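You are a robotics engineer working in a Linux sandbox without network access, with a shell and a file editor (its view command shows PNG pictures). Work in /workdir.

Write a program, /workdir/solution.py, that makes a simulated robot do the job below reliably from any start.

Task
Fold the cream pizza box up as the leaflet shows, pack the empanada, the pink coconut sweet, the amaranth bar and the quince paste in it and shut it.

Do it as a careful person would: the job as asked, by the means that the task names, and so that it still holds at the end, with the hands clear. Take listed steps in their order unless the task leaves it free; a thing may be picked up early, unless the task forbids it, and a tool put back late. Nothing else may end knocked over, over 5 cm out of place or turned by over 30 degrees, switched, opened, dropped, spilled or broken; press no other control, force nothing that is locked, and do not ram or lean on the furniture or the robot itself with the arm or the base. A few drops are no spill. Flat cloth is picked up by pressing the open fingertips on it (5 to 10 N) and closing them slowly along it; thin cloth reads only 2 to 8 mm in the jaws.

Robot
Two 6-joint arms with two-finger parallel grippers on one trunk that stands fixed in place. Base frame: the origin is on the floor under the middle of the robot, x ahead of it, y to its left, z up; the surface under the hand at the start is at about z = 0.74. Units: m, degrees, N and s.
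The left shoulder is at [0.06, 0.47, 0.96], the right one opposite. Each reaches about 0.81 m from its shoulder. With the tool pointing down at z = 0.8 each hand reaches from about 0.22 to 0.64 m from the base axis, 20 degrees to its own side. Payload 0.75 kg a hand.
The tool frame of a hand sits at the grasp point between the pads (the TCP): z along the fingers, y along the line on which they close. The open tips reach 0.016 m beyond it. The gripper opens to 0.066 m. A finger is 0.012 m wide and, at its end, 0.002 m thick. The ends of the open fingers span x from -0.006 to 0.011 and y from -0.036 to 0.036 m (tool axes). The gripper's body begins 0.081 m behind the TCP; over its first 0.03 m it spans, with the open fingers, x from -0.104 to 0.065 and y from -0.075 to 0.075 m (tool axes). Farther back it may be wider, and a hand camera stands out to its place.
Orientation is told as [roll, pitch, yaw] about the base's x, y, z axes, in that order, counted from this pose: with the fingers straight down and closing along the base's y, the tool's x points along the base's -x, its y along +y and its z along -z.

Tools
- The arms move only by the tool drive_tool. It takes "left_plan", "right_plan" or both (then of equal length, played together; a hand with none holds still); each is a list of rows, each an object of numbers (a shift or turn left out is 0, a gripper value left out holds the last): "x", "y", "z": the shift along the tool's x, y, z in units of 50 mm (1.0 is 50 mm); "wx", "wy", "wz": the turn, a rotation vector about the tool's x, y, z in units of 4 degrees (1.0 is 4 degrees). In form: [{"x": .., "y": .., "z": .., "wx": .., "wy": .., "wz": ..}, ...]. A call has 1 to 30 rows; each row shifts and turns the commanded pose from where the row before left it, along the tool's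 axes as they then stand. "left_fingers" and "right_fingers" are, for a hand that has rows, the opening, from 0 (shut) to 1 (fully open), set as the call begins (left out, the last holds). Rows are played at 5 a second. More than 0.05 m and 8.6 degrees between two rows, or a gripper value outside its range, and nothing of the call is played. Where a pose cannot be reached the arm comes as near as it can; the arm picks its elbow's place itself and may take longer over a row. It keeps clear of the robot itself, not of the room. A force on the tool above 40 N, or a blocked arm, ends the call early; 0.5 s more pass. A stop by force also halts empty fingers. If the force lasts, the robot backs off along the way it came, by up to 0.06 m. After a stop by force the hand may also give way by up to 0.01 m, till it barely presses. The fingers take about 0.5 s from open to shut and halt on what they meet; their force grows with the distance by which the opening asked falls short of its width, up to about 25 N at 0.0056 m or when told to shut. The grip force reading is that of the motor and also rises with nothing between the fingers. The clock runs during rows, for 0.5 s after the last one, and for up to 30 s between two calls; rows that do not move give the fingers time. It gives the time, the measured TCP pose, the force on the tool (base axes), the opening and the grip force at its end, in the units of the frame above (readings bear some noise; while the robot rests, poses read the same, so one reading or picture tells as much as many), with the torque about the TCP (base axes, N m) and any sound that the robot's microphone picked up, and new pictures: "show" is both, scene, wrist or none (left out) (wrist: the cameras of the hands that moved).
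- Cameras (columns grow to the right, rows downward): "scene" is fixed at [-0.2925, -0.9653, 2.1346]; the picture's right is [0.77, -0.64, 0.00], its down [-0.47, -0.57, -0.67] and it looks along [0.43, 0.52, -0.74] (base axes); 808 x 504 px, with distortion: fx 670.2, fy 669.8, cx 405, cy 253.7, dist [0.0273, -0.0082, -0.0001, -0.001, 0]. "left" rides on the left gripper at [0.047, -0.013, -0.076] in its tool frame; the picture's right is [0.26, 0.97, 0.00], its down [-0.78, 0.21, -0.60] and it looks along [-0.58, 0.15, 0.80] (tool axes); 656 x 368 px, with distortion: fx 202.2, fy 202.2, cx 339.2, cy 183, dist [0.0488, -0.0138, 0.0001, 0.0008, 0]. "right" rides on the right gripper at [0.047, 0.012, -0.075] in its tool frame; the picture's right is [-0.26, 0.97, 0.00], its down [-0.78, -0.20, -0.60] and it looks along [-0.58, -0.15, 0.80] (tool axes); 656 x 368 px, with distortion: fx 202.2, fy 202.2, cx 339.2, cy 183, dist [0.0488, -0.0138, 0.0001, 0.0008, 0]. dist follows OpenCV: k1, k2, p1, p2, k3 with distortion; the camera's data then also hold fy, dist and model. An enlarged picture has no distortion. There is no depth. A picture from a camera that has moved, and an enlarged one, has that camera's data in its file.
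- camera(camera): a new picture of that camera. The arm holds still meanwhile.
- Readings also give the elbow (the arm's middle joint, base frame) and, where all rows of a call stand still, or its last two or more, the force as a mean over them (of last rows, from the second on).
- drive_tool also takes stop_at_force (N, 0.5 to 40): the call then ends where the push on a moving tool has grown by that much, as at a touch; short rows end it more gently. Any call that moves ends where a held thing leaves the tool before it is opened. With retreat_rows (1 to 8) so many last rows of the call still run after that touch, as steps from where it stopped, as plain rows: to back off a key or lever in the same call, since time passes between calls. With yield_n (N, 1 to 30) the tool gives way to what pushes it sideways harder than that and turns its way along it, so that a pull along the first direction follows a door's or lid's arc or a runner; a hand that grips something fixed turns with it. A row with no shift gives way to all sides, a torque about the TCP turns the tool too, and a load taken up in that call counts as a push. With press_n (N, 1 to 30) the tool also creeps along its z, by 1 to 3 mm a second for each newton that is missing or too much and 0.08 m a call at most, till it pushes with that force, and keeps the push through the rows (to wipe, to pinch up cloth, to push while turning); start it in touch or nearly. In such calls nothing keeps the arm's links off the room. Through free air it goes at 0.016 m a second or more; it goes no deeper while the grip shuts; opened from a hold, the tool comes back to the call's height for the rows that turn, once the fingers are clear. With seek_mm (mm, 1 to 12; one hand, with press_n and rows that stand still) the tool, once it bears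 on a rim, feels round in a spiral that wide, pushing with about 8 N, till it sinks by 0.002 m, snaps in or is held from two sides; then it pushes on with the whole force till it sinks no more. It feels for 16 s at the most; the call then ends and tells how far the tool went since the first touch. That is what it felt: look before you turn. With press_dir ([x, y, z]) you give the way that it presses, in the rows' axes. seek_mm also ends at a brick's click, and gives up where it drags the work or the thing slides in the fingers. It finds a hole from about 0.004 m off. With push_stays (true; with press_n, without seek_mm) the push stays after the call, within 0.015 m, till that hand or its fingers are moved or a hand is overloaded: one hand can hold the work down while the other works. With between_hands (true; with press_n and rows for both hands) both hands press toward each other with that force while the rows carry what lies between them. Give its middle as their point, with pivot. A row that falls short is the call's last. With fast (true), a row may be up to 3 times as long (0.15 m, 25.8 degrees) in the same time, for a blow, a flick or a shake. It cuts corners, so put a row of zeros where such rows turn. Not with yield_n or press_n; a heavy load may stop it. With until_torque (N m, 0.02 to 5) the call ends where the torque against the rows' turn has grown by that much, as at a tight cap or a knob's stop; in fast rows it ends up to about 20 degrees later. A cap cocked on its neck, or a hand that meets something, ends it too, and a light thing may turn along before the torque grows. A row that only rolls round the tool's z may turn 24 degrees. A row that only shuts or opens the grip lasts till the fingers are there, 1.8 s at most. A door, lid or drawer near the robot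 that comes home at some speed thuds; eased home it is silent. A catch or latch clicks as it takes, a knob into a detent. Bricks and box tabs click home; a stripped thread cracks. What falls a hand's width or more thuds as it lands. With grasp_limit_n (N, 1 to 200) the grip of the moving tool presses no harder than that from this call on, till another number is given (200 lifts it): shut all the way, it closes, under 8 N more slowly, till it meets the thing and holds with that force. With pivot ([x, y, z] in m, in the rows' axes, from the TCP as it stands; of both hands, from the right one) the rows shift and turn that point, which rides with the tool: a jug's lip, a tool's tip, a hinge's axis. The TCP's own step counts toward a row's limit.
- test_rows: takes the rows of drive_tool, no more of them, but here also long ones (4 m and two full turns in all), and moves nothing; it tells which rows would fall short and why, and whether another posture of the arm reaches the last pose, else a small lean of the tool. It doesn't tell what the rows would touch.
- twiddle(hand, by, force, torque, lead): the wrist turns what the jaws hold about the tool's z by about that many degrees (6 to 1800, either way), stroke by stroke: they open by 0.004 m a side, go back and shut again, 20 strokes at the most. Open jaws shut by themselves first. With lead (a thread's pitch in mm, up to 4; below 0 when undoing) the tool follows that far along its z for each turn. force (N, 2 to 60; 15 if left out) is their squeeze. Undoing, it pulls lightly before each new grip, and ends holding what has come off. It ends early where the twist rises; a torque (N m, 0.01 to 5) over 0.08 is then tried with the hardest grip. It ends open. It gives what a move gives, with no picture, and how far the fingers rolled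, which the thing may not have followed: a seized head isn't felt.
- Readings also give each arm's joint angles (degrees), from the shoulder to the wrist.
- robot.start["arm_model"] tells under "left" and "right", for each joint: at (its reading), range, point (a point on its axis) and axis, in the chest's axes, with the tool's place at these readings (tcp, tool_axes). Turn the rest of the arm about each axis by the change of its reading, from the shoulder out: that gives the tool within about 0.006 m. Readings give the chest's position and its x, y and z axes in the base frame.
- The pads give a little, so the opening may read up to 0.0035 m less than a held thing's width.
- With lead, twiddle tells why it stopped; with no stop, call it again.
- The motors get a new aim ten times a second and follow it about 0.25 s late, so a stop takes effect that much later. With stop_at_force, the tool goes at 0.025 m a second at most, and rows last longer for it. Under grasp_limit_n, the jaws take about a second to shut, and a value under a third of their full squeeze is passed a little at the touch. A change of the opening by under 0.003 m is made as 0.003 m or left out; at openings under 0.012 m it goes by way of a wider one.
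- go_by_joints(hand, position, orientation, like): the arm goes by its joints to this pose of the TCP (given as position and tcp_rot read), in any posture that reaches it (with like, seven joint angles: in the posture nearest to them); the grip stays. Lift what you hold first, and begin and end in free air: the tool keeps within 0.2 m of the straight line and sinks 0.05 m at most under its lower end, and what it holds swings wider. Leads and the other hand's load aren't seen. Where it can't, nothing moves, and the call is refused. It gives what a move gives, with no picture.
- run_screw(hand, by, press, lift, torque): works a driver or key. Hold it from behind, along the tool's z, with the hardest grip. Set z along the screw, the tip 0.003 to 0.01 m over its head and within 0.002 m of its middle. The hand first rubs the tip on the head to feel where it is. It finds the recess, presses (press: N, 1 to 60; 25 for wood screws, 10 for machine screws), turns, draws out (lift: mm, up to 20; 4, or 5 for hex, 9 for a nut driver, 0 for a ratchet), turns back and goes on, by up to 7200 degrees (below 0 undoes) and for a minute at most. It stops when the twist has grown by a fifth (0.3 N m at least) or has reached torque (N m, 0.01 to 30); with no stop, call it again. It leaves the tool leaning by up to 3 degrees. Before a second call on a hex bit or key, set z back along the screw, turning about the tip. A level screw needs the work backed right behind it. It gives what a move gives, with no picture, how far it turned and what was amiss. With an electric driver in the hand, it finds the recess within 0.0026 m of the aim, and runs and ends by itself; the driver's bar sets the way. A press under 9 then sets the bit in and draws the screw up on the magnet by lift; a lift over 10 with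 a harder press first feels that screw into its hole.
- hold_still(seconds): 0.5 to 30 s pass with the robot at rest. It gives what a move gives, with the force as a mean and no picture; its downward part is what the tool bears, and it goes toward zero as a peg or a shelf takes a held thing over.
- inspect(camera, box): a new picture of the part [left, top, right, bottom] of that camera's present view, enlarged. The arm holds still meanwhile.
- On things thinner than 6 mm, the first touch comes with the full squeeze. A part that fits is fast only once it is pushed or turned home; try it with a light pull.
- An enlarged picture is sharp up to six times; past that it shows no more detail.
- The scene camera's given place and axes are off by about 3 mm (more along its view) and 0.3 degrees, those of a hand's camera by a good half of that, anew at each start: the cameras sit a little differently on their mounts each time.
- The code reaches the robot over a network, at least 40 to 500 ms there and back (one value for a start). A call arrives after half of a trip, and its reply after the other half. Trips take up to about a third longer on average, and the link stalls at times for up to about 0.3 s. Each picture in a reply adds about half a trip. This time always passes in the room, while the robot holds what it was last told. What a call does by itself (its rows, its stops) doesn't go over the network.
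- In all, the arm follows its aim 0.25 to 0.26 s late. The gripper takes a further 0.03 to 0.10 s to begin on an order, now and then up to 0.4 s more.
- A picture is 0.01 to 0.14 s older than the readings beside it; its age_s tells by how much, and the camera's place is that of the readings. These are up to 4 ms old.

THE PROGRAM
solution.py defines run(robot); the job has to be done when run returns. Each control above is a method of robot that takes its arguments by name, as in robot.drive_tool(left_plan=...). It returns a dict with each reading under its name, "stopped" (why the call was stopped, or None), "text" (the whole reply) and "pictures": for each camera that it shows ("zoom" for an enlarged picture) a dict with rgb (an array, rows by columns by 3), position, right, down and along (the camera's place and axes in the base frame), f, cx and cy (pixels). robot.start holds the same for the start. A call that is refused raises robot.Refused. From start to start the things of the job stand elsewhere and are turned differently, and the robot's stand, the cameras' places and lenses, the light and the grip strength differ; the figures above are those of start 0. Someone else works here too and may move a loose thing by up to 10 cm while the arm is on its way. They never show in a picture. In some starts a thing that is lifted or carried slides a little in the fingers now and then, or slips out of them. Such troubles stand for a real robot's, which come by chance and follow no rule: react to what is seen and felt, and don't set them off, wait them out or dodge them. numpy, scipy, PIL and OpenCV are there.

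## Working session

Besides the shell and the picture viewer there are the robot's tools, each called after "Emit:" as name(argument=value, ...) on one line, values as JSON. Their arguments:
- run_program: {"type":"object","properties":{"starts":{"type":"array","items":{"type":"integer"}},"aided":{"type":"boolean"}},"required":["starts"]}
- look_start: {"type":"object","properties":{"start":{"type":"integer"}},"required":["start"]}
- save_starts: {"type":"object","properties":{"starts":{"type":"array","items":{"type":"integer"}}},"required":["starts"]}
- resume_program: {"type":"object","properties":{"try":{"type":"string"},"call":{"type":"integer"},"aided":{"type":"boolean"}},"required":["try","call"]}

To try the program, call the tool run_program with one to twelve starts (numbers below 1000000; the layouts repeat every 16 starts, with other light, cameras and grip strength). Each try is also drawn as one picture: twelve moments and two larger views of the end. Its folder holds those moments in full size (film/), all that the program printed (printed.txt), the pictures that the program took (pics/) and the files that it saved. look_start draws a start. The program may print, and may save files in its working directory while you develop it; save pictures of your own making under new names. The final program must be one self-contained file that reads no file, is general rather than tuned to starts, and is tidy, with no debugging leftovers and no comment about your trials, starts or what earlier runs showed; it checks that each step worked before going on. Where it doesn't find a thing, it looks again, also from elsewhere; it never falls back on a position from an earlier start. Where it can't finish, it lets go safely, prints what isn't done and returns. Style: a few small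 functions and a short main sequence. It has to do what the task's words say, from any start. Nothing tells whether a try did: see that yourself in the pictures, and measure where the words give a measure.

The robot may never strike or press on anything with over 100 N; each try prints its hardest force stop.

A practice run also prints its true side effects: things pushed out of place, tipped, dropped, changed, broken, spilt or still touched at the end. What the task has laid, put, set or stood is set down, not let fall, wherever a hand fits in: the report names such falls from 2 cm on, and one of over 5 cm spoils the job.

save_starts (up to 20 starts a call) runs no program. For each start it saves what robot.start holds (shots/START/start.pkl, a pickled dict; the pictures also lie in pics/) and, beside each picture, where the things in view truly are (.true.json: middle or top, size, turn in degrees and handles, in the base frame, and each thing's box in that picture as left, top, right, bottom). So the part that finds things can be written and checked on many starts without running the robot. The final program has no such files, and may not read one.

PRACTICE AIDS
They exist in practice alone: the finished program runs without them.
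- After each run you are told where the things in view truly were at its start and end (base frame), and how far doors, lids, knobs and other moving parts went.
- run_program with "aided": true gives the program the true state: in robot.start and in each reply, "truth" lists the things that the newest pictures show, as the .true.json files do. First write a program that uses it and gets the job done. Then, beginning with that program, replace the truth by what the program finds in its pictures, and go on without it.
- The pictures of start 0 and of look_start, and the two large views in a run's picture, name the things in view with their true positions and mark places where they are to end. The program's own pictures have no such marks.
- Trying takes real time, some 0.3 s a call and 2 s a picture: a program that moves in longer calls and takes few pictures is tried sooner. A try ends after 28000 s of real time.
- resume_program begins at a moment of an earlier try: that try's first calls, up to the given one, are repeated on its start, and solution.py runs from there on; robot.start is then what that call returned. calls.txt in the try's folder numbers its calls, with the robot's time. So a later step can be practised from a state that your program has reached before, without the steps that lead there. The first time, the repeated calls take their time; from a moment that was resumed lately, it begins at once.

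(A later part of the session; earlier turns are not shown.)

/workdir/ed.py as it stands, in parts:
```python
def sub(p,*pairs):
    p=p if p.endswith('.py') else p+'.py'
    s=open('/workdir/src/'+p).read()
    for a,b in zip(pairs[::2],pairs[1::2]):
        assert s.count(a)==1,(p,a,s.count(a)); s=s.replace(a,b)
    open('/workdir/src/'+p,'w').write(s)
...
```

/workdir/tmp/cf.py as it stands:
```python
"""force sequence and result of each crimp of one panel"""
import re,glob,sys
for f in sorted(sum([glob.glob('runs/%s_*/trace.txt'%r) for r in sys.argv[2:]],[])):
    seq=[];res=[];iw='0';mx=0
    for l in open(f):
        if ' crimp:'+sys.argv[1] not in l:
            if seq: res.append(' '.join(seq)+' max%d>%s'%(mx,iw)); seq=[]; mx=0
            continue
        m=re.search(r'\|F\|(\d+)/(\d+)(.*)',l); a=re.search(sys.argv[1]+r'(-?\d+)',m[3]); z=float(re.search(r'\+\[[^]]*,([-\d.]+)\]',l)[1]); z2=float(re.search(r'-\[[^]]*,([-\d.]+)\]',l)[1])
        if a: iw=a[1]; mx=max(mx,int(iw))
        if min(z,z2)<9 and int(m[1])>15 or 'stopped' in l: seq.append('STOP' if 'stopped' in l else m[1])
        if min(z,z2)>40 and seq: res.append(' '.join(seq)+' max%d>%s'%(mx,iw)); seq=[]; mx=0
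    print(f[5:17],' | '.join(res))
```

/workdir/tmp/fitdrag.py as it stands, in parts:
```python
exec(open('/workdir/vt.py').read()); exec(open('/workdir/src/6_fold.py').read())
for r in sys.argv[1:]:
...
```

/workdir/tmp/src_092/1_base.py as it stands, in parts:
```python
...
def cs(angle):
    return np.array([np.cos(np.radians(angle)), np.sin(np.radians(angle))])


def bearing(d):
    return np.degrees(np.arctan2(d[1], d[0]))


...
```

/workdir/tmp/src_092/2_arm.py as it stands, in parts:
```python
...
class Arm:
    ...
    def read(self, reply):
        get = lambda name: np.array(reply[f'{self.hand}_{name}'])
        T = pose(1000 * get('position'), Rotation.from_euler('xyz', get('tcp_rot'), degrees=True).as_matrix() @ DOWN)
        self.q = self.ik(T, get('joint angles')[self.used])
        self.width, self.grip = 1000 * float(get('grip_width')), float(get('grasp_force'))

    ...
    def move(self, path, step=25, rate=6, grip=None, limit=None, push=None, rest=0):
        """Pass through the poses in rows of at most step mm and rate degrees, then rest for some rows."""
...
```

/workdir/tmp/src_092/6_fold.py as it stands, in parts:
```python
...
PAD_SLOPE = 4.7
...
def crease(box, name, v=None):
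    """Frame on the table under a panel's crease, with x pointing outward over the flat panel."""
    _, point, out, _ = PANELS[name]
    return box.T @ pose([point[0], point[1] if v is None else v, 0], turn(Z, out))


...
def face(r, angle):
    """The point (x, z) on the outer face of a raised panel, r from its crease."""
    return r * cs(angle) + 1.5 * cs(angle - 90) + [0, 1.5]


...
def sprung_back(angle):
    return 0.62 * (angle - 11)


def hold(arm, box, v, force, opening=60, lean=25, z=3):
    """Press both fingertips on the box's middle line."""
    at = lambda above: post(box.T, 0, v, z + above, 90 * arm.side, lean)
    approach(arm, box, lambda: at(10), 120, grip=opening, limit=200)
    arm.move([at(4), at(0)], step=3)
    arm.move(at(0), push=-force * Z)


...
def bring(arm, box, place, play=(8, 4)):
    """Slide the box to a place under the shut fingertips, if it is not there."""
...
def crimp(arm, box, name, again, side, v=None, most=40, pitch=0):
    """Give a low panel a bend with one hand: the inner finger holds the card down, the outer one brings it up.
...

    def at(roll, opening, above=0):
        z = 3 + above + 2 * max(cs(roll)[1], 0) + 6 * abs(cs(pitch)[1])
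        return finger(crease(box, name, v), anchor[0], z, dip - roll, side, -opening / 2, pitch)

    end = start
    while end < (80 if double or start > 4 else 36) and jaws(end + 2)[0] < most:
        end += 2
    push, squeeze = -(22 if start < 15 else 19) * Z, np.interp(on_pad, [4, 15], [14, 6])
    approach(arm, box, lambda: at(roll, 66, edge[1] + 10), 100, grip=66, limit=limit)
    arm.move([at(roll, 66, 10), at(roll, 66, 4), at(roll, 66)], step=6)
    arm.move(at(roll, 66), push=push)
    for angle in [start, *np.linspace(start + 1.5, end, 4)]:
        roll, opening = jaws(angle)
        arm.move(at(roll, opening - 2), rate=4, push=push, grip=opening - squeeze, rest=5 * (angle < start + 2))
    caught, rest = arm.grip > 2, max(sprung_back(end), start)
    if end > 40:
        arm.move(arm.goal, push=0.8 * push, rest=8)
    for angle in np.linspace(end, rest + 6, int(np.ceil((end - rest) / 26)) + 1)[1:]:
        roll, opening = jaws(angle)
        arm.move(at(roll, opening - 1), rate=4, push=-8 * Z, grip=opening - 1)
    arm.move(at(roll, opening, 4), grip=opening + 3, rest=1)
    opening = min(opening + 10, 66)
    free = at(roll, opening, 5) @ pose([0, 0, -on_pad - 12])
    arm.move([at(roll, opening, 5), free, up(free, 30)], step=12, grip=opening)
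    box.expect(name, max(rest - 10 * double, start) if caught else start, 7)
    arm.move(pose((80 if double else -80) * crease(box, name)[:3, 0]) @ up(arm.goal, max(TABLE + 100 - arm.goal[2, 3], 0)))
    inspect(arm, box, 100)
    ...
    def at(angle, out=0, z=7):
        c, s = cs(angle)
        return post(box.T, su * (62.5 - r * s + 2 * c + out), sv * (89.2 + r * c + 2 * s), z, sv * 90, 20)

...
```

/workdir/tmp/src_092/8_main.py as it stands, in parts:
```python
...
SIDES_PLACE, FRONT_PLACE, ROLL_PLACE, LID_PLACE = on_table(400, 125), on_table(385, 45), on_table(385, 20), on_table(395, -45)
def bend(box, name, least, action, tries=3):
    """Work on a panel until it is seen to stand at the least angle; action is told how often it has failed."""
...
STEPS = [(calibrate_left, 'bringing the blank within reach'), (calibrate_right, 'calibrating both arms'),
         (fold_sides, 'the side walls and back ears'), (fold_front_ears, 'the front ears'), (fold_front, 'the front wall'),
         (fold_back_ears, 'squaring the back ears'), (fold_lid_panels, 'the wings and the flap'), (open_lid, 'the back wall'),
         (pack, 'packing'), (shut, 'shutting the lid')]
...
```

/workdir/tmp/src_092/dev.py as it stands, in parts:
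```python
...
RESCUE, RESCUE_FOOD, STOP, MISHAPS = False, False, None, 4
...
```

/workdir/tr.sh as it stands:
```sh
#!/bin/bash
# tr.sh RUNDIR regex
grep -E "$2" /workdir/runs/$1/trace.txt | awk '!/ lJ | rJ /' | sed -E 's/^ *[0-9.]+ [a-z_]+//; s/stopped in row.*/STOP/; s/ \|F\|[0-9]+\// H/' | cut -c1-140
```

```bash
cd /workdir && for p in SR SL WR LF WL; do echo $p; python3 tmp/cf.py $p 093 087 | cut -c5-120 | sed 's/start//' | awk 'NF>1{printf "%s ;; ", $0} END{print ""}' | cut -c1-900; done
```

```text
SR
145 23 22 27 24 26 25 19 max34>12 ;; 149 24 27 25 25 26 20 17 max36>13 ;; 204 26 24 23 22 22 17 max32>12 ;; 208 21 22 24 24 24 18 max31>11 ;; 211 22 25 24 25 23 18 16 max24>11 ;; 222 24 25 25 25 26 22 max23>8 ;; 57/ 18 24 27 26 22 20 21 max12>3 | 26 23 20 24 26 23 16 max34>11 ;; 63/ 21 37 26 24 25 22 22 19 max11>0 | 25 19 24 24 23 21 max9>1 | 28 22 26 24 25 19 max25>12 ;; 91/ 17 20 27 26 25 22 22 16 max12>3 | 22 16 25 26 25 24 18 max28>10 ;; 96/ 22 16 21 25 25 23 max32>10 ;; 208 25 19 25 24 25 23 max33>11 ;; 233 25 27 20 25 26 22 18 max23>11 ;; 240 21 24 23 24 21 17 max22>10 ;; 249 27 20 21 24 25 19 16 max32>12 ;; 256 25 25 24 24 25 23 max33>11 ;; 265 25 16 25 25 25 19 18 max22>9 ;; 
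SL
145 22 23 24 26 25 28 max33>11 ;; 149 27 31 26 24 26 28 max33>11 ;; 204 21 21 19 20 24 23 max34>12 ;; 208 21 25 24 22 25 27 max34>12 ;; 211 26 25 25 26 26 33 max34>11 ;; 222 25 30 26 28 27 21 max22>7 ;; 57/ 24 30 27 24 31 29 max34>11 ;; 63/ 24 28 24 28 28 23 max30>11 ;; 91/ 30 29 28 26 26 19 max23>11 ;; 96/ 23 26 24 26 27 27 max36>14 ;; 208 26 29 24 26 27 28 max33>11 ;; 233 25 32 30 28 30 32 max33>11 ;; 240 23 22 23 25 28 26 max33>12 ;; 249 27 28 24 26 26 27 max33>12 ;; 256 26 26 24 24 26 24 max32>11 ;; 265 26 28 26 26 26 18 max23>10 ;; 
WR
145 24 25 27 26 18 23 18 max12>2 | 22 26 26 23 25 25 18 max33>11 ;; 204 24 24 23 23 23 23 max34>12 ;; 208 22 16 21 17 17 19 max31>10 ;; 211 26 22 24 24 24 25 max32>11 ;; 222 24 20 24 25 25 23 max32>12 ;; 57/ 19 19 22 21 24 21 16 max36>14 ;; 63/ 19 24 23 24 20 20 max11>1 | 16 25 18 22 23 24 23 max30>9 ;; 91/ 21 21 24 25 22 23 17 max12>4 | 27 21 26 27 25 23 17 max30>12 ;; 96/ 22 21 22 24 20 23 16 max32>10 ;; 
LF
145 24 25 24 26 25 27 max35>13 ;; 204 25 29 24 24 25 25 max34>12 ;; 208 20 23 21 22 24 23 max34>12 ;; 211 28 30 27 27 28 30 max31>9 ;; 222 25 29 27 28 29 29 max35>12 ;; 57/ 22 26 24 28 29 31 max34>12 ;; 63/ 16 24 23 26 27 25 max34>12 ;; 91/ 24 27 26 30 28 30 max35>12 ;; 96/ 22 28 25 26 28 29 max33>11 ;; 
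WL
145 21 25 24 26 20 20 max13>3 | 27 29 30 28 27 31 max32>11 ;; 204 24 23 25 25 27 27 max34>12 ;; 208 21 27 23 23 24 24 max35>13 ;; 211 28 31 30 28 28 32 max34>12 ;; 57/ 26 30 23 22 26 24 max32>11 ;; 63/ 21 21 22 22 16 max12>0 | 20 17 18 21 23 23 max34>13 ;; 91/ 29 30 30 29 31 30 max32>10 ;; 96/ 26 27 25 27 27 28 max36>13 ;; 
```

```bash
cd /workdir && cat > tmp/e.py <<'E'
from ed import *
sub('6_fold.py', '''    for angle in [start, *np.linspace(start + 1.5, end, 4)]:
        roll, opening = jaws(angle)
        arm.move(at(roll, opening - 2), rate=4, push=push, grip=opening - squeeze, rest=5 * (angle < start + 2))
    caught, rest = arm.grip > 2, max(sprung_back(end), start)
    if end > 40:
        arm.move(arm.goal, push=0.8 * push, rest=8)
''', '''    for angle in [start, *np.linspace(start + 1.5, end, 4)]:
        roll, opening = jaws(angle)
        eased = push * np.interp(angle - start, [25, 45], [1, 0.7]) if end > 40 else push
        arm.move(at(roll, opening - 2), rate=4, push=eased, grip=opening - squeeze, rest=5 * (angle < start + 2))
    caught, rest = arm.grip > 2, max(sprung_back(end), start)
    if end > 40:
        arm.move(arm.goal, push=0.7 * push, rest=8)
''')
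E
cat ed.py | head -20; PYTHONPATH=. python3 tmp/e.py
cat > src/x_iw.py <<'E'
def fold_sides(left, right, box):
    bring(left, box, FRONT_PLACE)
    hold(left, box, 42, 15)
    bend(box, 'inner wall', 22, lambda again: crimp(right, box, 'inner wall', again, -1, most=38, pitch=13), 6)
    raise StopIteration
STEPS[2] = (fold_sides, ''); MISHAPS = 0
E
python3 - <<'E'
exec(open('/workdir/vt.py').read()); exec(open('/workdir/src/6_fold.py').read())
for start in (0,8,12,15,20):
    size=48.4; edge, roll = face(size, start), np.interp(start, [0, 6, 35, 55], [-2.4, -2, 0, 17])
    anchor = np.array([max(edge[0] - (61 - (edge[1] - 3) * cs(roll)[1]) / cs(roll)[0], -45), 3.0]); on_pad = max((edge - anchor) @ cs(roll + 90), 0)
    def jaws(angle):
        d = face(size, angle) - anchor
        roll = bearing(d) - np.degrees(np.arcsin(on_pad / np.linalg.norm(d)))
        return roll, d @ cs(roll) - on_pad * np.tan(np.radians(PAD_SLOPE))
    end=start
    while end<80 and jaws(end+2)[0]<38: end+=2
    print(start,anchor,on_pad.round(1) if on_pad else 0,end,[np.round(jaws(a)) for a in np.linspace(start+1.5,end,4)])
E
./b.sh dev x_iw.py
```

```text
def sub(p,*pairs):
    p=p if p.endswith('.py') else p+'.py'
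    s=open('/workdir/src/'+p).read()
    for a,b in zip(pairs[::2],pairs[1::2]):
        assert s.count(a)==1,(p,a,s.count(a)); s=s.replace(a,b)
    open('/workdir/src/'+p,'w').write(s)
def between(p,a,b,new):
    p=p if p.endswith('.py') else p+'.py'
    s=open('/workdir/src/'+p).read(); i=s.index(a); j=s.index(b,i) if b else len(s)
    open('/workdir/src/'+p,'w').write(s[:i]+new+s[j:])
0 [-12.5   3. ] 0 50 [array([-2., 61.]), array([11., 60.]), array([24., 59.]), array([38., 57.])]
8 [-13.   3.] 5.7 56 [array([-1., 60.]), array([12., 59.]), array([24., 58.]), array([37., 55.])]
12 [-13.6   3. ] 8.8 62 [array([-0., 60.]), array([12., 59.]), array([25., 57.]), array([38., 54.])]
15 [-14.1   3. ] 11.0 65 [array([-0., 60.]), array([12., 58.]), array([25., 56.]), array([38., 53.])]
20 [-15.3   3. ] 14.7 70 [array([ 0., 60.]), array([12., 58.]), array([24., 55.]), array([37., 51.])]
14:21:55
```

Emit:
run_program(starts=[249,233,240,256,211,222], aided=true)

```text
start 249: the program ran to its end; ended at 348 s after 180 calls; force stops 0; side effects: sweet box is still touched; picture: runs/098_start249/film.png
truly, at the start (base frame, m): cream pizza box middle [0.399, 0.026, 0.741], turned -8.0 degrees; empanada middle [0.413, -0.248, 0.759], turned 102.0 degrees; cream pizza box inside top [0.399, 0.028, 0.743], turned -8.0 degrees; pink coconut sweet middle [0.496, -0.224, 0.759], turned 12.0 degrees; amaranth bar middle [0.517, -0.325, 0.758], turned 98.0 degrees; quince paste middle [0.436, -0.348, 0.758], turned 106.0 degrees; sweets board middle [0.466, -0.286, 0.744], turned 12.0 degrees; cream pizza box left side middle [0.294, 0.042, 0.741], turned to 0.0 degrees (shut 90.0, open 0.0); cream pizza box left front ear middle [0.278, -0.07,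 0.741], turned to -0.0 degrees (shut 90.0, open 0.0); cream pizza box left back ear middle [0.31, 0.151, 0.741], turned to 0.0 degrees (shut 90.0, open 0.0); cream pizza box front wall middle [0.383, -0.084, 0.741], turned to -0.0 degrees (shut 90.0, open 0.0); cream pizza box back wall middle [0.415, 0.136, 0.741], turned to -0.0 degrees (shut 90.0, open 0.0); cream pizza box wall top middle [0.379, -0.112, 0.741], turned to -0.0 degrees (shut 90.0, open 0.0); cream pizza box inner wall middle [0.375, -0.139, 0.741], turned to 0.0 degrees (shut 90.0, open 0.0); cream pizza box right side middle [0.504, 0.011, 0.741], turned to 0.0 degrees (shut 90.0, open 0.0); cream pizza box left lid wing middle [0.336, 0.258, 0.741], turned to 0.0 degrees (shut 90.0, open 0.0)
truly, at the end (base frame, m): cream pizza box middle [0.387, 0.044, 0.741], turned 1.0 degrees; empanada middle [0.413, -0.248, 0.759], turned 102.0 degrees; cream pizza box inside top [0.387, 0.046, 0.743], turned 1.0 degrees; pink coconut sweet middle [0.496, -0.224, 0.759], turned 12.0 degrees; amaranth bar middle [0.517, -0.325, 0.758], turned 98.0 degrees; quince paste middle [0.436, -0.348, 0.758], turned 106.0 degrees; cream pizza box back wall middle [0.386, 0.156, 0.741], turned to 0.0 degrees (shut 90.0, open 0.0); cream pizza box inner wall middle [0.388, -0.119, 0.754], turned to 28.3 degrees (shut 90.0, open 0.0); cream pizza box left side middle [0.28, 0.043, 0.742], turned to 0.0 degrees (shut 90.0, open 0.0); cream pizza box left back ear middle [0.28, 0.154, 0.742], turned to 0.0 degrees (shut 90.0, open 0.0); cream pizza box right side middle [0.493, 0.045, 0.742], turned to 0.0 degrees (shut 90.0, open 0.0); cream pizza box right back ear middle [0.492, 0.156, 0.742], turned to 0.0 degrees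 (shut 90.0, open 0.0); cream pizza box wall top middle [0.388, -0.095, 0.742], turned to 1.4 degrees (shut 90.0, open 0.0); cream pizza box front wall middle [0.388, -0.067, 0.741], turned to -0.0 degrees (shut 90.0, open 0.0); sweets board middle [0.466, -0.286, 0.744], turned 12.0 degrees; cream pizza box lid middle [0.385, 0.262, 0.741], turned to -0.0 degrees (shut 90.0, open 0.0)
truly, parts that move: cream pizza box left side turns from 90 (shut) to 0 (open) degrees: 0 at the start, 0 to 0 on the way, 0 at the end; cream pizza box left front ear turns from 90 (shut) to 0 (open) degrees: -0 at the start, -0 to -0 on the way, 0 at the end; cream pizza box left back ear turns from 90 (shut) to 0 (open) degrees: 0 at the start, 0 to 0 on the way, 0 at the end; cream pizza box front wall turns from 90 (shut) to 0 (open) degrees: -0 at the start, -0.1 to -0 on the way, -0 at the end; cream pizza box back wall turns from 90 (shut) to 0 (open) degrees: -0 at the start, -0 to -0 on the way, 0 at the end; cream pizza box wall top turns from 90 (shut) to 0 (open) degrees: -0 at the start, -0 to 14.1 on the way, 1.4 at the end; cream pizza box inner wall turns from 90 (shut) to 0 (open) degrees: 0 at the start, 0 to 56.5 on the way, 28.3 at the end; cream pizza box right side turns from 90 (shut) to 0 (open) degrees: 0 at the start, 0 to 0 on the way, 0 at the end

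start 233: the program ran to its end; ended at 298 s after 183 calls; force stops 0; side effects: sweet box is still touched; picture: runs/098_start233/film.png
truly, at the start (base frame, m): cream pizza box middle [0.399, 0.026, 0.741], turned -8.0 degrees; empanada middle [0.413, -0.248, 0.759], turned 102.0 degrees; cream pizza box inside top [0.399, 0.028, 0.743], turned -8.0 degrees; pink coconut sweet middle [0.496, -0.224, 0.759], turned 12.0 degrees; amaranth bar middle [0.517, -0.325, 0.758], turned 98.0 degrees; quince paste middle [0.436, -0.348, 0.758], turned 106.0 degrees; cream pizza box left side middle [0.294, 0.042, 0.741], turned to 0.0 degrees (shut 90.0, open 0.0); cream pizza box left front ear middle [0.278, -0.07, 0.741], turned to -0.0 degrees (shut 90.0, open 0.0); cream pizza box front wall middle [0.383, -0.084, 0.741], turned to -0.0 degrees (shut 90.0, open 0.0); cream pizza box wall top middle [0.379, -0.112, 0.741], turned to -0.0 degrees (shut 90.0, open 0.0); cream pizza box left back ear middle [0.31, 0.151, 0.741], turned to 0.0 degrees (shut 90.0, open 0.0); sweets board middle [0.466, -0.286, 0.744], turned 12.0 degrees; cream pizza box inner wall middle [0.375, -0.139, 0.741], turned to 0.0 degrees (shut 90.0, open 0.0); cream pizza box back wall middle [0.415, 0.136, 0.741], turned to -0.0 degrees (shut 90.0, open 0.0); cream pizza box right side middle [0.504, 0.011, 0.741], turned to 0.0 degrees (shut 90.0, open 0.0); cream pizza box right front ear middle [0.487, -0.101, 0.741], turned to -0.0 degrees (shut 90.0, open 0.0)
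truly, at the end (base frame, m): cream pizza box middle [0.39, 0.043, 0.741], turned 1.0 degrees; empanada middle [0.413, -0.248, 0.759], turned 102.0 degrees; cream pizza box inside top [0.39, 0.045, 0.743], turned 1.0 degrees; pink coconut sweet middle [0.496, -0.224, 0.759], turned 12.0 degrees; amaranth bar middle [0.517, -0.325, 0.758], turned 98.0 degrees; quince paste middle [0.436, -0.348, 0.758], turned 106.0 degrees; cream pizza box back wall middle [0.388, 0.154, 0.742], turned to 0.0 degrees (shut 90.0, open 0.0); cream pizza box inner wall middle [0.395, -0.121, 0.753], turned to 26.5 degrees (shut 90.0, open 0.0); cream pizza box left side middle [0.284, 0.041, 0.742], turned to 0.0 degrees (shut 90.0, open 0.0); cream pizza box right side middle [0.497, 0.046, 0.742], turned to 0.0 degrees (shut 90.0, open 0.0); cream pizza box left back ear middle [0.282, 0.151, 0.742], turned to 0.0 degrees (shut 90.0, open 0.0); cream pizza box right back ear middle [0.494, 0.157, 0.742], turned to 0.0 degrees (shut 90.0, open 0.0); cream pizza box wall top middle [0.394, -0.096, 0.742], turned to 0.7 degrees (shut 90.0, open 0.0); cream pizza box front wall middle [0.393, -0.068, 0.741], turned to -0.0 degrees (shut 90.0, open 0.0); sweets board middle [0.466, -0.286, 0.744], turned 12.0 degrees; cream pizza box lid middle [0.385, 0.26, 0.742], turned to -0.0 degrees (shut 90.0, open 0.0)
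truly, parts that move: cream pizza box left side turns from 90 (shut) to 0 (open) degrees: 0 at the start, 0 to 0 on the way, 0 at the end; cream pizza box left front ear turns from 90 (shut) to 0 (open) degrees: -0 at the start, -0 to -0 on the way, 0 at the end; cream pizza box front wall turns from 90 (shut) to 0 (open) degrees: -0 at the start, -0.1 to -0 on the way, -0 at the end; cream pizza box wall top turns from 90 (shut) to 0 (open) degrees: -0 at the start, -0 to 12.9 on the way, 0.7 at the end; cream pizza box left back ear turns from 90 (shut) to 0 (open) degrees: 0 at the start, 0 to 0 on the way, 0 at the end; cream pizza box inner wall turns from 90 (shut) to 0 (open) degrees: 0 at the start, 0 to 53.3 on the way, 26.5 at the end; cream pizza box back wall turns from 90 (shut) to 0 (open) degrees: -0 at the start, -0 to -0 on the way, 0 at the end; cream pizza box right side turns from 90 (shut) to 0 (open) degrees: 0 at the start, 0 to 0 on the way, 0 at the end

start 240: the program ran to its end; ended at 403 s after 220 calls; force stops 0; side effects: sweet box is still touched; picture: runs/098_start240/film.png
truly, at the start (base frame, m): cream pizza box middle [0.457, 0.025, 0.741], turned -22.0 degrees; empanada middle [0.49, -0.38, 0.759], turned -95.0 degrees; cream pizza box inside top [0.458, 0.026, 0.743], turned -22.0 degrees; pink coconut sweet middle [0.404, -0.38, 0.759], turned 175.0 degrees; amaranth bar middle [0.413, -0.277, 0.758], turned -99.0 degrees; quince paste middle [0.497, -0.278, 0.758], turned -91.0 degrees; cream pizza box left front ear middle [0.317, -0.039, 0.741], turned to -0.0 degrees (shut 90.0, open 0.0); cream pizza box left side middle [0.359, 0.065, 0.741], turned to 0.0 degrees (shut 90.0, open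 0.0); cream pizza box front wall middle [0.415, -0.078, 0.741], turned to -0.0 degrees (shut 90.0, open 0.0); cream pizza box wall top middle [0.404, -0.104, 0.741], turned to -0.0 degrees (shut 90.0, open 0.0); cream pizza box inner wall middle [0.394, -0.129, 0.741], turned to 0.0 degrees (shut 90.0, open 0.0); cream pizza box left back ear middle [0.402, 0.167, 0.741], turned to 0.0 degrees (shut 90.0, open 0.0); cream pizza box right front ear middle [0.513, -0.12, 0.741], turned to -0.0 degrees (shut 90.0, open 0.0); sweets board middle [0.45, -0.329, 0.744], turned 175.0 degrees; cream pizza box back wall middle [0.5, 0.128, 0.741], turned to -0.0 degrees (shut 90.0, open 0.0); cream pizza box right side middle [0.556, -0.016, 0.741], turned to 0.0 degrees (shut 90.0, open 0.0)
truly, at the end (base frame, m): cream pizza box middle [0.398, 0.051, 0.741], turned 2.0 degrees; empanada middle [0.49, -0.38, 0.759], turned -95.0 degrees; cream pizza box inside top [0.398, 0.052, 0.743], turned 2.0 degrees; pink coconut sweet middle [0.404, -0.38, 0.759], turned 175.0 degrees; amaranth bar middle [0.413, -0.277, 0.758], turned -99.0 degrees; quince paste middle [0.497, -0.278, 0.758], turned -91.0 degrees; cream pizza box back wall middle [0.394, 0.162, 0.741], turned to 0.0 degrees (shut 90.0, open 0.0); cream pizza box inner wall middle [0.405, -0.113, 0.753], turned to 26.6 degrees (shut 90.0, open 0.0); cream pizza box left side middle [0.292, 0.046, 0.742], turned to 0.0 degrees (shut 90.0, open 0.0); cream pizza box left back ear middle [0.288, 0.157, 0.742], turned to 0.0 degrees (shut 90.0, open 0.0); cream pizza box right side middle [0.504, 0.055, 0.742], turned to 0.0 degrees (shut 90.0, open 0.0); cream pizza box right back ear middle [0.5, 0.166, 0.742],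 turned to 0.0 degrees (shut 90.0, open 0.0); cream pizza box wall top middle [0.404, -0.088, 0.742], turned to 1.3 degrees (shut 90.0, open 0.0); cream pizza box front wall middle [0.403, -0.06, 0.741], turned to -0.0 degrees (shut 90.0, open 0.0); cream pizza box lid middle [0.389, 0.268, 0.741], turned to -0.0 degrees (shut 90.0, open 0.0); cream pizza box left front ear middle [0.297, -0.066, 0.742], turned to 0.0 degrees (shut 90.0, open 0.0)
truly, parts that move: cream pizza box left front ear turns from 90 (shut) to 0 (open) degrees: -0 at the start, -0 to -0 on the way, 0 at the end; cream pizza box left side turns from 90 (shut) to 0 (open) degrees: 0 at the start, 0 to 0 on the way, 0 at the end; cream pizza box front wall turns from 90 (shut) to 0 (open) degrees: -0 at the start, -0.1 to -0 on the way, -0 at the end; cream pizza box wall top turns from 90 (shut) to 0 (open) degrees: -0 at the start, -0 to 12.4 on the way, 1.3 at the end; cream pizza box inner wall turns from 90 (shut) to 0 (open) degrees: 0 at the start, 0 to 53.9 on the way, 26.6 at the end; cream pizza box left back ear turns from 90 (shut) to 0 (open) degrees: 0 at the start, 0 to 0 on the way, 0 at the end; cream pizza box right front ear turns from 90 (shut) to 0 (open) degrees: -0 at the start, -0 to -0 on the way, 0 at the end; cream pizza box back wall turns from 90 (shut) to 0 (open) degrees: -0 at the start, -0 to -0 on the way, 0 at the end

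start 256: the program ran to its end; ended at 414 s after 220 calls; force stops 0; side effects: sweet box is still touched; picture: runs/098_start256/film.png
truly, at the start (base frame, m): cream pizza box middle [0.457, 0.025, 0.741], turned -22.0 degrees; empanada middle [0.49, -0.38, 0.759], turned -95.0 degrees; cream pizza box inside top [0.458, 0.026, 0.743], turned -22.0 degrees; pink coconut sweet middle [0.404, -0.38, 0.759], turned 175.0 degrees; amaranth bar middle [0.413, -0.277, 0.758], turned -99.0 degrees; quince paste middle [0.497, -0.278, 0.758], turned -91.0 degrees; cream pizza box left front ear middle [0.317, -0.039, 0.741], turned to -0.0 degrees (shut 90.0, open 0.0); cream pizza box left side middle [0.359, 0.065, 0.741], turned to 0.0 degrees (shut 90.0, open 0.0); cream pizza box front wall middle [0.415, -0.078, 0.741], turned to -0.0 degrees (shut 90.0, open 0.0); cream pizza box wall top middle [0.404, -0.104, 0.741], turned to -0.0 degrees (shut 90.0, open 0.0); cream pizza box inner wall middle [0.394, -0.129, 0.741], turned to 0.0 degrees (shut 90.0, open 0.0); cream pizza box left back ear middle [0.402, 0.167, 0.741], turned to 0.0 degrees (shut 90.0, open 0.0); cream pizza box right front ear middle [0.513, -0.12, 0.741], turned to -0.0 degrees (shut 90.0, open 0.0); cream pizza box back wall middle [0.5, 0.128, 0.741], turned to -0.0 degrees (shut 90.0, open 0.0); cream pizza box right side middle [0.556, -0.016, 0.741], turned to 0.0 degrees (shut 90.0, open 0.0); sweets board middle [0.45, -0.329, 0.744], turned 175.0 degrees
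truly, at the end (base frame, m): cream pizza box middle [0.4, 0.048, 0.741], turned 2.0 degrees; empanada middle [0.49, -0.38, 0.759], turned -95.0 degrees; cream pizza box inside top [0.4, 0.05, 0.743], turned 2.0 degrees; pink coconut sweet middle [0.404, -0.38, 0.759], turned 175.0 degrees; amaranth bar middle [0.413, -0.277, 0.758], turned -99.0 degrees; quince paste middle [0.497, -0.278, 0.758], turned -91.0 degrees; cream pizza box back wall middle [0.397, 0.159, 0.742], turned to 0.0 degrees (shut 90.0, open 0.0); cream pizza box inner wall middle [0.404, -0.116, 0.753], turned to 26.6 degrees (shut 90.0, open 0.0); cream pizza box left side middle [0.294, 0.045, 0.742], turned to 0.0 degrees (shut 90.0, open 0.0); cream pizza box left back ear middle [0.291, 0.156, 0.742], turned to 0.0 degrees (shut 90.0, open 0.0); cream pizza box right side middle [0.506, 0.051, 0.742], turned to 0.0 degrees (shut 90.0, open 0.0); cream pizza box right back ear middle [0.503, 0.161, 0.742], turned to 0.0 degrees (shut 90.0, open 0.0); cream pizza box wall top middle [0.404, -0.091, 0.742], turned to 0.9 degrees (shut 90.0, open 0.0); cream pizza box front wall middle [0.403, -0.063, 0.741], turned to -0.0 degrees (shut 90.0, open 0.0); cream pizza box lid middle [0.394, 0.265, 0.742], turned to -0.0 degrees (shut 90.0, open 0.0); cream pizza box left front ear middle [0.297, -0.067, 0.742], turned to 0.0 degrees (shut 90.0, open 0.0)
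truly, parts that move: cream pizza box left front ear turns from 90 (shut) to 0 (open) degrees: -0 at the start, -0 to -0 on the way, 0 at the end; cream pizza box left side turns from 90 (shut) to 0 (open) degrees: 0 at the start, 0 to 0.1 on the way, 0 at the end; cream pizza box front wall turns from 90 (shut) to 0 (open) degrees: -0 at the start, -0.1 to -0 on the way, -0 at the end; cream pizza box wall top turns from 90 (shut) to 0 (open) degrees: -0 at the start, -0 to 13.2 on the way, 0.9 at the end; cream pizza box inner wall turns from 90 (shut) to 0 (open) degrees: 0 at the start, -0.1 to 53.8 on the way, 26.6 at the end; cream pizza box left back ear turns from 90 (shut) to 0 (open) degrees: 0 at the start, 0 to 0 on the way, 0 at the end; cream pizza box right front ear turns from 90 (shut) to 0 (open) degrees: -0 at the start, -0 to -0 on the way, 0 at the end; cream pizza box back wall turns from 90 (shut) to 0 (open) degrees: -0 at the start, -0 to -0 on the way, 0 at the end

start 211: the program ran to its end; ended at 299 s after 189 calls; force stops 0; side effects: sweet box is still touched; picture: runs/098_start211/film.png
truly, at the start (base frame, m): cream pizza box middle [0.431, 0.072, 0.741], turned 29.0 degrees; empanada middle [0.427, -0.345, 0.759], turned -157.0 degrees; cream pizza box inside top [0.43, 0.074, 0.743], turned 29.0 degrees; pink coconut sweet middle [0.387, -0.268, 0.759], turned 113.0 degrees; amaranth bar middle [0.482, -0.228, 0.758], turned -161.0 degrees; quince paste middle [0.521, -0.303, 0.758], turned -153.0 degrees; sweets board middle [0.454, -0.285, 0.744], turned 113.0 degrees; cream pizza box left side middle [0.338, 0.021, 0.741], turned to 0.0 degrees (shut 90.0, open 0.0); cream pizza box left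 back ear middle [0.285, 0.118, 0.741], turned to 0.0 degrees (shut 90.0, open 0.0); cream pizza box back wall middle [0.377, 0.17, 0.741], turned to -0.0 degrees (shut 90.0, open 0.0); cream pizza box left front ear middle [0.393, -0.078, 0.741], turned to -0.0 degrees (shut 90.0, open 0.0); cream pizza box front wall middle [0.485, -0.025, 0.741], turned to -0.0 degrees (shut 90.0, open 0.0); cream pizza box wall top middle [0.498, -0.05, 0.741], turned to -0.0 degrees (shut 90.0, open 0.0); cream pizza box right side middle [0.524, 0.124, 0.741], turned to 0.0 degrees (shut 90.0, open 0.0); cream pizza box left lid wing middle [0.24, 0.219, 0.741], turned to 0.0 degrees (shut 90.0, open 0.0); cream pizza box inner wall middle [0.512, -0.074, 0.741], turned to 0.0 degrees (shut 90.0, open 0.0)
truly, at the end (base frame, m): cream pizza box middle [0.384, 0.049, 0.741], turned 0.0 degrees; empanada middle [0.427, -0.345, 0.759], turned -157.0 degrees; cream pizza box inside top [0.384, 0.051, 0.743], turned 0.0 degrees; pink coconut sweet middle [0.387, -0.268, 0.759], turned 113.0 degrees; amaranth bar middle [0.482, -0.228, 0.758], turned -161.0 degrees; quince paste middle [0.521, -0.303, 0.758], turned -153.0 degrees; cream pizza box back wall middle [0.384, 0.16, 0.742], turned to 0.0 degrees (shut 90.0, open 0.0); cream pizza box inner wall middle [0.384, -0.114, 0.753], turned to 27.5 degrees (shut 90.0, open 0.0); cream pizza box right side middle [0.49, 0.049, 0.742], turned to 0.0 degrees (shut 90.0, open 0.0); cream pizza box left side middle [0.277, 0.049, 0.742], turned to 0.0 degrees (shut 90.0, open 0.0); cream pizza box right back ear middle [0.49, 0.16, 0.742], turned to 0.0 degrees (shut 90.0, open 0.0); cream pizza box left back ear middle [0.278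, 0.16, 0.742], turned to 0.0 degrees (shut 90.0, open 0.0); cream pizza box wall top middle [0.384, -0.09, 0.742], turned to 1.4 degrees (shut 90.0, open 0.0); cream pizza box front wall middle [0.384, -0.062, 0.741], turned to -0.0 degrees (shut 90.0, open 0.0); sweets board middle [0.454, -0.285, 0.744], turned 113.0 degrees; cream pizza box lid middle [0.384, 0.266, 0.742], turned to -0.0 degrees (shut 90.0, open 0.0)
truly, parts that move: cream pizza box left side turns from 90 (shut) to 0 (open) degrees: 0 at the start, 0 to 0 on the way, 0 at the end; cream pizza box left back ear turns from 90 (shut) to 0 (open) degrees: 0 at the start, 0 to 0.1 on the way, 0 at the end; cream pizza box back wall turns from 90 (shut) to 0 (open) degrees: -0 at the start, -0 to -0 on the way, 0 at the end; cream pizza box left front ear turns from 90 (shut) to 0 (open) degrees: -0 at the start, -0 to -0 on the way, 0 at the end; cream pizza box front wall turns from 90 (shut) to 0 (open) degrees: -0 at the start, -0.1 to -0 on the way, -0 at the end; cream pizza box wall top turns from 90 (shut) to 0 (open) degrees: -0 at the start, -0 to 14 on the way, 1.4 at the end; cream pizza box right side turns from 90 (shut) to 0 (open) degrees: 0 at the start, 0 to 0 on the way, 0 at the end; cream pizza box left lid wing turns from 90 (shut) to 0 (open) degrees: 0 at the start, 0 to 0.1 on the way, 0.1 at the end

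start 222: the program ran to its end; ended at 291 s after 180 calls; force stops 0; side effects: sweet box is still touched; picture: runs/098_start222/film.png
truly, at the start (base frame, m): cream pizza box middle [0.423, 0.105, 0.741], turned -15.0 degrees; empanada middle [0.554, -0.321, 0.759], turned -60.0 degrees; cream pizza box inside top [0.423, 0.107, 0.743], turned -15.0 degrees; pink coconut sweet middle [0.482, -0.37, 0.759], turned -150.0 degrees; amaranth bar middle [0.432, -0.28, 0.758], turned -64.0 degrees; quince paste middle [0.501, -0.233, 0.758], turned -56.0 degrees; cream pizza box left front ear middle [0.291, 0.025, 0.741], turned to -0.0 degrees (shut 90.0, open 0.0); cream pizza box left side middle [0.321, 0.133, 0.741], turned to 0.0 degrees (shut 90.0, open 0.0); cream pizza box front wall middle [0.394, -0.002, 0.741], turned to -0.0 degrees (shut 90.0, open 0.0); cream pizza box wall top middle [0.386, -0.029, 0.741], turned to -0.0 degrees (shut 90.0, open 0.0); cream pizza box inner wall middle [0.379, -0.056, 0.741], turned to 0.0 degrees (shut 90.0, open 0.0); cream pizza box right front ear middle [0.496, -0.031, 0.741], turned to -0.0 degrees (shut 90.0, open 0.0); cream pizza box left back ear middle [0.35, 0.24, 0.741], turned to 0.0 degrees (shut 90.0, open 0.0); cream pizza box right side middle [0.525, 0.077, 0.741], turned to 0.0 degrees (shut 90.0, open 0.0); cream pizza box back wall middle [0.452, 0.212, 0.741], turned to -0.0 degrees (shut 90.0, open 0.0); sweets board middle [0.492, -0.301, 0.744], turned -150.0 degrees
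truly, at the end (base frame, m): cream pizza box middle [0.383, 0.047, 0.741], turned 1.0 degrees; empanada middle [0.554, -0.321, 0.759], turned -60.0 degrees; cream pizza box inside top [0.383, 0.049, 0.743], turned 1.0 degrees; pink coconut sweet middle [0.482, -0.37, 0.759], turned -150.0 degrees; amaranth bar middle [0.432, -0.28, 0.758], turned -64.0 degrees; quince paste middle [0.501, -0.233, 0.758], turned -56.0 degrees; cream pizza box back wall middle [0.382, 0.158, 0.742], turned to 0.0 degrees (shut 90.0, open 0.0); cream pizza box inner wall middle [0.385, -0.117, 0.752], turned to 25.5 degrees (shut 90.0, open 0.0); cream pizza box left side middle [0.277, 0.046, 0.742], turned to 0.0 degrees (shut 90.0, open 0.0); cream pizza box right side middle [0.489, 0.048, 0.742], turned to 0.0 degrees (shut 90.0, open 0.0); cream pizza box left back ear middle [0.276, 0.157, 0.742], turned to 0.0 degrees (shut 90.0, open 0.0); cream pizza box right back ear middle [0.488, 0.159, 0.742], turned to 0.0 degrees (shut 90.0, open 0.0); cream pizza box wall top middle [0.385, -0.092, 0.742], turned to 1.1 degrees (shut 90.0, open 0.0); cream pizza box front wall middle [0.384, -0.064, 0.741], turned to -0.0 degrees (shut 90.0, open 0.0); cream pizza box lid middle [0.381, 0.264, 0.742], turned to -0.0 degrees (shut 90.0, open 0.0); cream pizza box left front ear middle [0.278, -0.067, 0.742], turned to 0.0 degrees (shut 90.0, open 0.0)
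truly, parts that move: cream pizza box left front ear turns from 90 (shut) to 0 (open) degrees: -0 at the start, -0 to -0 on the way, 0 at the end; cream pizza box left side turns from 90 (shut) to 0 (open) degrees: 0 at the start, 0 to 0 on the way, 0 at the end; cream pizza box front wall turns from 90 (shut) to 0 (open) degrees: -0 at the start, -0.1 to -0 on the way, -0 at the end; cream pizza box wall top turns from 90 (shut) to 0 (open) degrees: -0 at the start, -0 to 13 on the way, 1.1 at the end; cream pizza box inner wall turns from 90 (shut) to 0 (open) degrees: 0 at the start, 0 to 53.5 on the way, 25.5 at the end; cream pizza box right front ear turns from 90 (shut) to 0 (open) degrees: -0 at the start, -0 to -0 on the way, 0 at the end; cream pizza box left back ear turns from 90 (shut) to 0 (open) degrees: 0 at the start, 0 to 0 on the way, 0 at the end; cream pizza box right side turns from 90 (shut) to 0 (open) degrees: 0 at the start, 0 to 0 on the way, 0 at the end
```

```bash
cd /workdir && cp tmp/solution_092.py solution.py; python3 tmp/cf.py IW 098 | cut -c1-220; ./tr.sh 098_start233 'crimp:IW:90[0-9]' | cut -c1-120
```

```text
098_start211 21 23 21 26 31 34 19 max34>13 | 21 22 24 25 32 17 23 max56>28
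098_start222 24 26 24 24 29 31 30 max33>12 | 17 21 23 27 30 34 27 max54>26
098_start233 19 28 25 28 30 37 34 max36>14 | 21 23 26 30 STOP 16 max53>26
098_start240 24 32 28 24 28 35 30 16 max34>13 | 21 19 23 25 29 32 30 17 max54>27
098_start249 27 29 27 27 29 35 29 max35>14 | 19 22 24 28 30 36 32 max56>28
098_start256 22 27 24 27 31 35 31 max35>14 | 20 21 23 22 31 37 32 17 16 17 max53>27
:IW:903 r6 +[-1,-137,4.4] -[-2,-192,1.8] w55.0 g8 F[-9,-12,23] H14  
:IW:903 r6 +[-1,-137,4.1] -[-2,-190,2.6] w52.9 g13 F[-4,-9,23] H14  
:IW:903 r4 +[-1,-137,4.5] -[-2,-189,14.4] w52.7 g11 F[-8,-16,22] H13 WT7 IW8 
:IW:903 r4 +[-1,-139,5.0] -[-1,-184,25.6] w49.9 g12 F[-11,-20,21] H14 WT13 IW16 
:IW:903 r4 +[-1,-138,5.4] -[-1,-176,35.3] w48.3 g11 F[-15,-29,17] H16 WT10 IW34 
:IW:906 r9 +[-1,-139,5.4] -[-1,-176,35.3] w48.3 g11 F[-12,-27,17] H16 WT9 IW36 
:IW:909 r5 +[-1,-135,4.9] -[-2,-188,25.0] w56.6 g0 F[9,8,7] H17 WT0 IW14 
:IW:903 r6 +[-2,-129,4.3] -[-3,-188,3.1] w59.1 g13 F[-2,-6,20] H14  
:IW:903 r6 +[-2,-131,4.3] -[-3,-188,4.2] w57.7 g12 F[-6,-10,19] H15 IW16 
:IW:903 r4 +[-2,-132,4.7] -[-3,-186,16.2] w55.4 g10 F[-9,-15,19] H14 WT4 IW28 
:IW:903 r4 +[-2,-134,5.2] -[-3,-180,26.8] w51.5 g7 F[-12,-21,18] H14 WT8 IW38 
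:IW:903 r4 +[-2,-140,7.4] -[-3,-174,34.9] w43.7 g2 F[4,6,0] H5 WT7 IW53 box390,43,1 STOP
:IW:906 r9 +[-2,-139,5.8] -[-3,-174,34.2] w45.3 g7 F[1,-4,11] H13  
:IW:909 r3 +[-1,-135,5.3] -[-3,-182,29.4] w52.4 g0 F[10,9,8] H14 WT1 IW26 
:IW:909 r3 +[-1,-135,5.1] -[-3,-188,21.7] w55.0 g0 F[12,8,6] H15  
```

```bash
cd /workdir && cp tmp/src_092/6_fold.py src/6_fold.py && cat > tmp/e.py <<'E'
from ed import *
sub('6_fold.py', '''    push, squeeze = -(22 if start < 15 else 19) * Z, np.interp(on_pad, [4, 15], [14, 6])
''', '''    push, squeeze = -(22 if start < 15 else 19) * Z, np.interp(on_pad, [4, 15], [14, 6])
    eased = push + crease(box, name)[:3, :3] @ [7, 0, 4]
''', '''        arm.move(at(roll, opening - 2), rate=4, push=push, grip=opening - squeeze, rest=5 * (angle < start + 2))
''', '''        arm.move(at(roll, opening - 2), rate=4, push=eased if angle == end > 40 else push, grip=opening - squeeze,
                 rest=5 * (angle < start + 2))
''', 'arm.move(arm.goal, push=0.8 * push, rest=8)', 'arm.move(arm.goal, push=eased, rest=8)')
E
PYTHONPATH=. python3 tmp/e.py; ./b.sh dev x_iw.py
cat > tmp/hf.py <<'E'
import re,glob,collections
c=collections.defaultdict(list)
for f in sorted(glob.glob('runs/08[02]_*/trace.txt')+glob.glob('runs/09*/trace.txt')):
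    for l in open(f):
        m=re.match(r'\s*([\d.]+) (\S*) ([lr])(\S+) .*\|F\|(\d+)/(\d+)(.*)',l)
        if m and 'stopped' not in m[7] and m[4]!='J': c[m[2].rsplit(':',1)[0]+' '+m[3]].append((int(m[6]),f[5:17],m[1]))
for k,v in sorted(c.items()):
    if re.match('sweep|turn_ear|nudge|pinch|crimp:IW|curl|roll|lift|prop|raise|press|level|swing',k): v.sort(); print(k,len(v),[x[0] for x in v[:8]],v[len(v)//2][0],v[0][1:])
E
python3 tmp/hf.py
```

```text
14:33:39
crimp:IW r 1108 [8, 8, 8, 8, 8, 8, 9, 9] 13 ('080_start93/', '529.0')
curl_front r 309 [15, 16, 16, 16, 16, 16, 16, 16] 19 ('093_start240', '785.3')
level_front r 300 [19, 19, 20, 20, 20, 20, 20, 20] 23 ('082_start204', '752.0')
lift_lid l 264 [9, 9, 9, 9, 9, 9, 9, 9] 12 ('080_start142', '1063.4')
nudge:left r 120 [9, 9, 9, 10, 10, 10, 10, 10] 12 ('080_start93/', '598.4')
nudge:righ r 120 [9, 9, 9, 9, 9, 9, 10, 10] 12 ('080_start145', '700.2')
pinch_ear:left l 236 [13, 13, 13, 13, 13, 13, 13, 13] 15 ('080_start148', '878.0')
pinch_ear:righ l 240 [13, 13, 13, 13, 13, 13, 13, 14] 15 ('080_start148', '895.3')
press_front l 393 [1, 7, 8, 8, 8, 9, 9, 9] 16 ('080_start150', '754.6')
press_front r 43 [11, 11, 11, 12, 12, 12, 13, 13] 15 ('080_start143', '882.1')
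prop_lid l 72 [9, 9, 10, 10, 10, 10, 10, 10] 11 ('082_start222', '1127.2')
raise_lid l 356 [8, 9, 9, 9, 9, 9, 9, 9] 12 ('080_start142', '1094.8')
roll_front r 521 [16, 16, 17, 17, 17, 17, 17, 17] 19 ('082_start214', '631.2')
sweep:LF l 219 [20, 20, 20, 20, 20, 20, 20, 20] 21 ('080_start142', '1008.6')
sweep:SL l 297 [15, 15, 15, 15, 15, 15, 15, 15] 18 ('080_start148', '295.8')
sweep:SR l 346 [16, 16, 16, 16, 16, 16, 16, 16] 18 ('080_start145', '391.6')
sweep:WL l 231 [17, 18, 19, 19, 19, 19, 19, 19] 21 ('080_start98/', '970.7')
sweep:WR l 216 [19, 19, 19, 20, 20, 20, 20, 20] 21 ('080_start150', '998.2')
swing_lid l 64 [9, 9, 9, 10, 10, 10, 10, 10] 12 ('080_start142', '1380.8')
swing_lid r 32 [9, 9, 10, 11, 11, 13, 13, 13] 13 ('080_start147', '1646.3')
turn_ear:left l 270 [16, 16, 16, 16, 17, 17, 17, 17] 19 ('082_start211', '435.0')
turn_ear:left r 266 [9, 9, 9, 10, 10, 10, 10, 10] 12 ('080_start93/', '590.8')
turn_ear:righ l 240 [16, 16, 16, 17, 17, 17, 17, 17] 18 ('082_start211', '464.0')
turn_ear:righ r 270 [9, 9, 9, 10, 10, 10, 10, 10] 12 ('080_start93/', '605.3')
```

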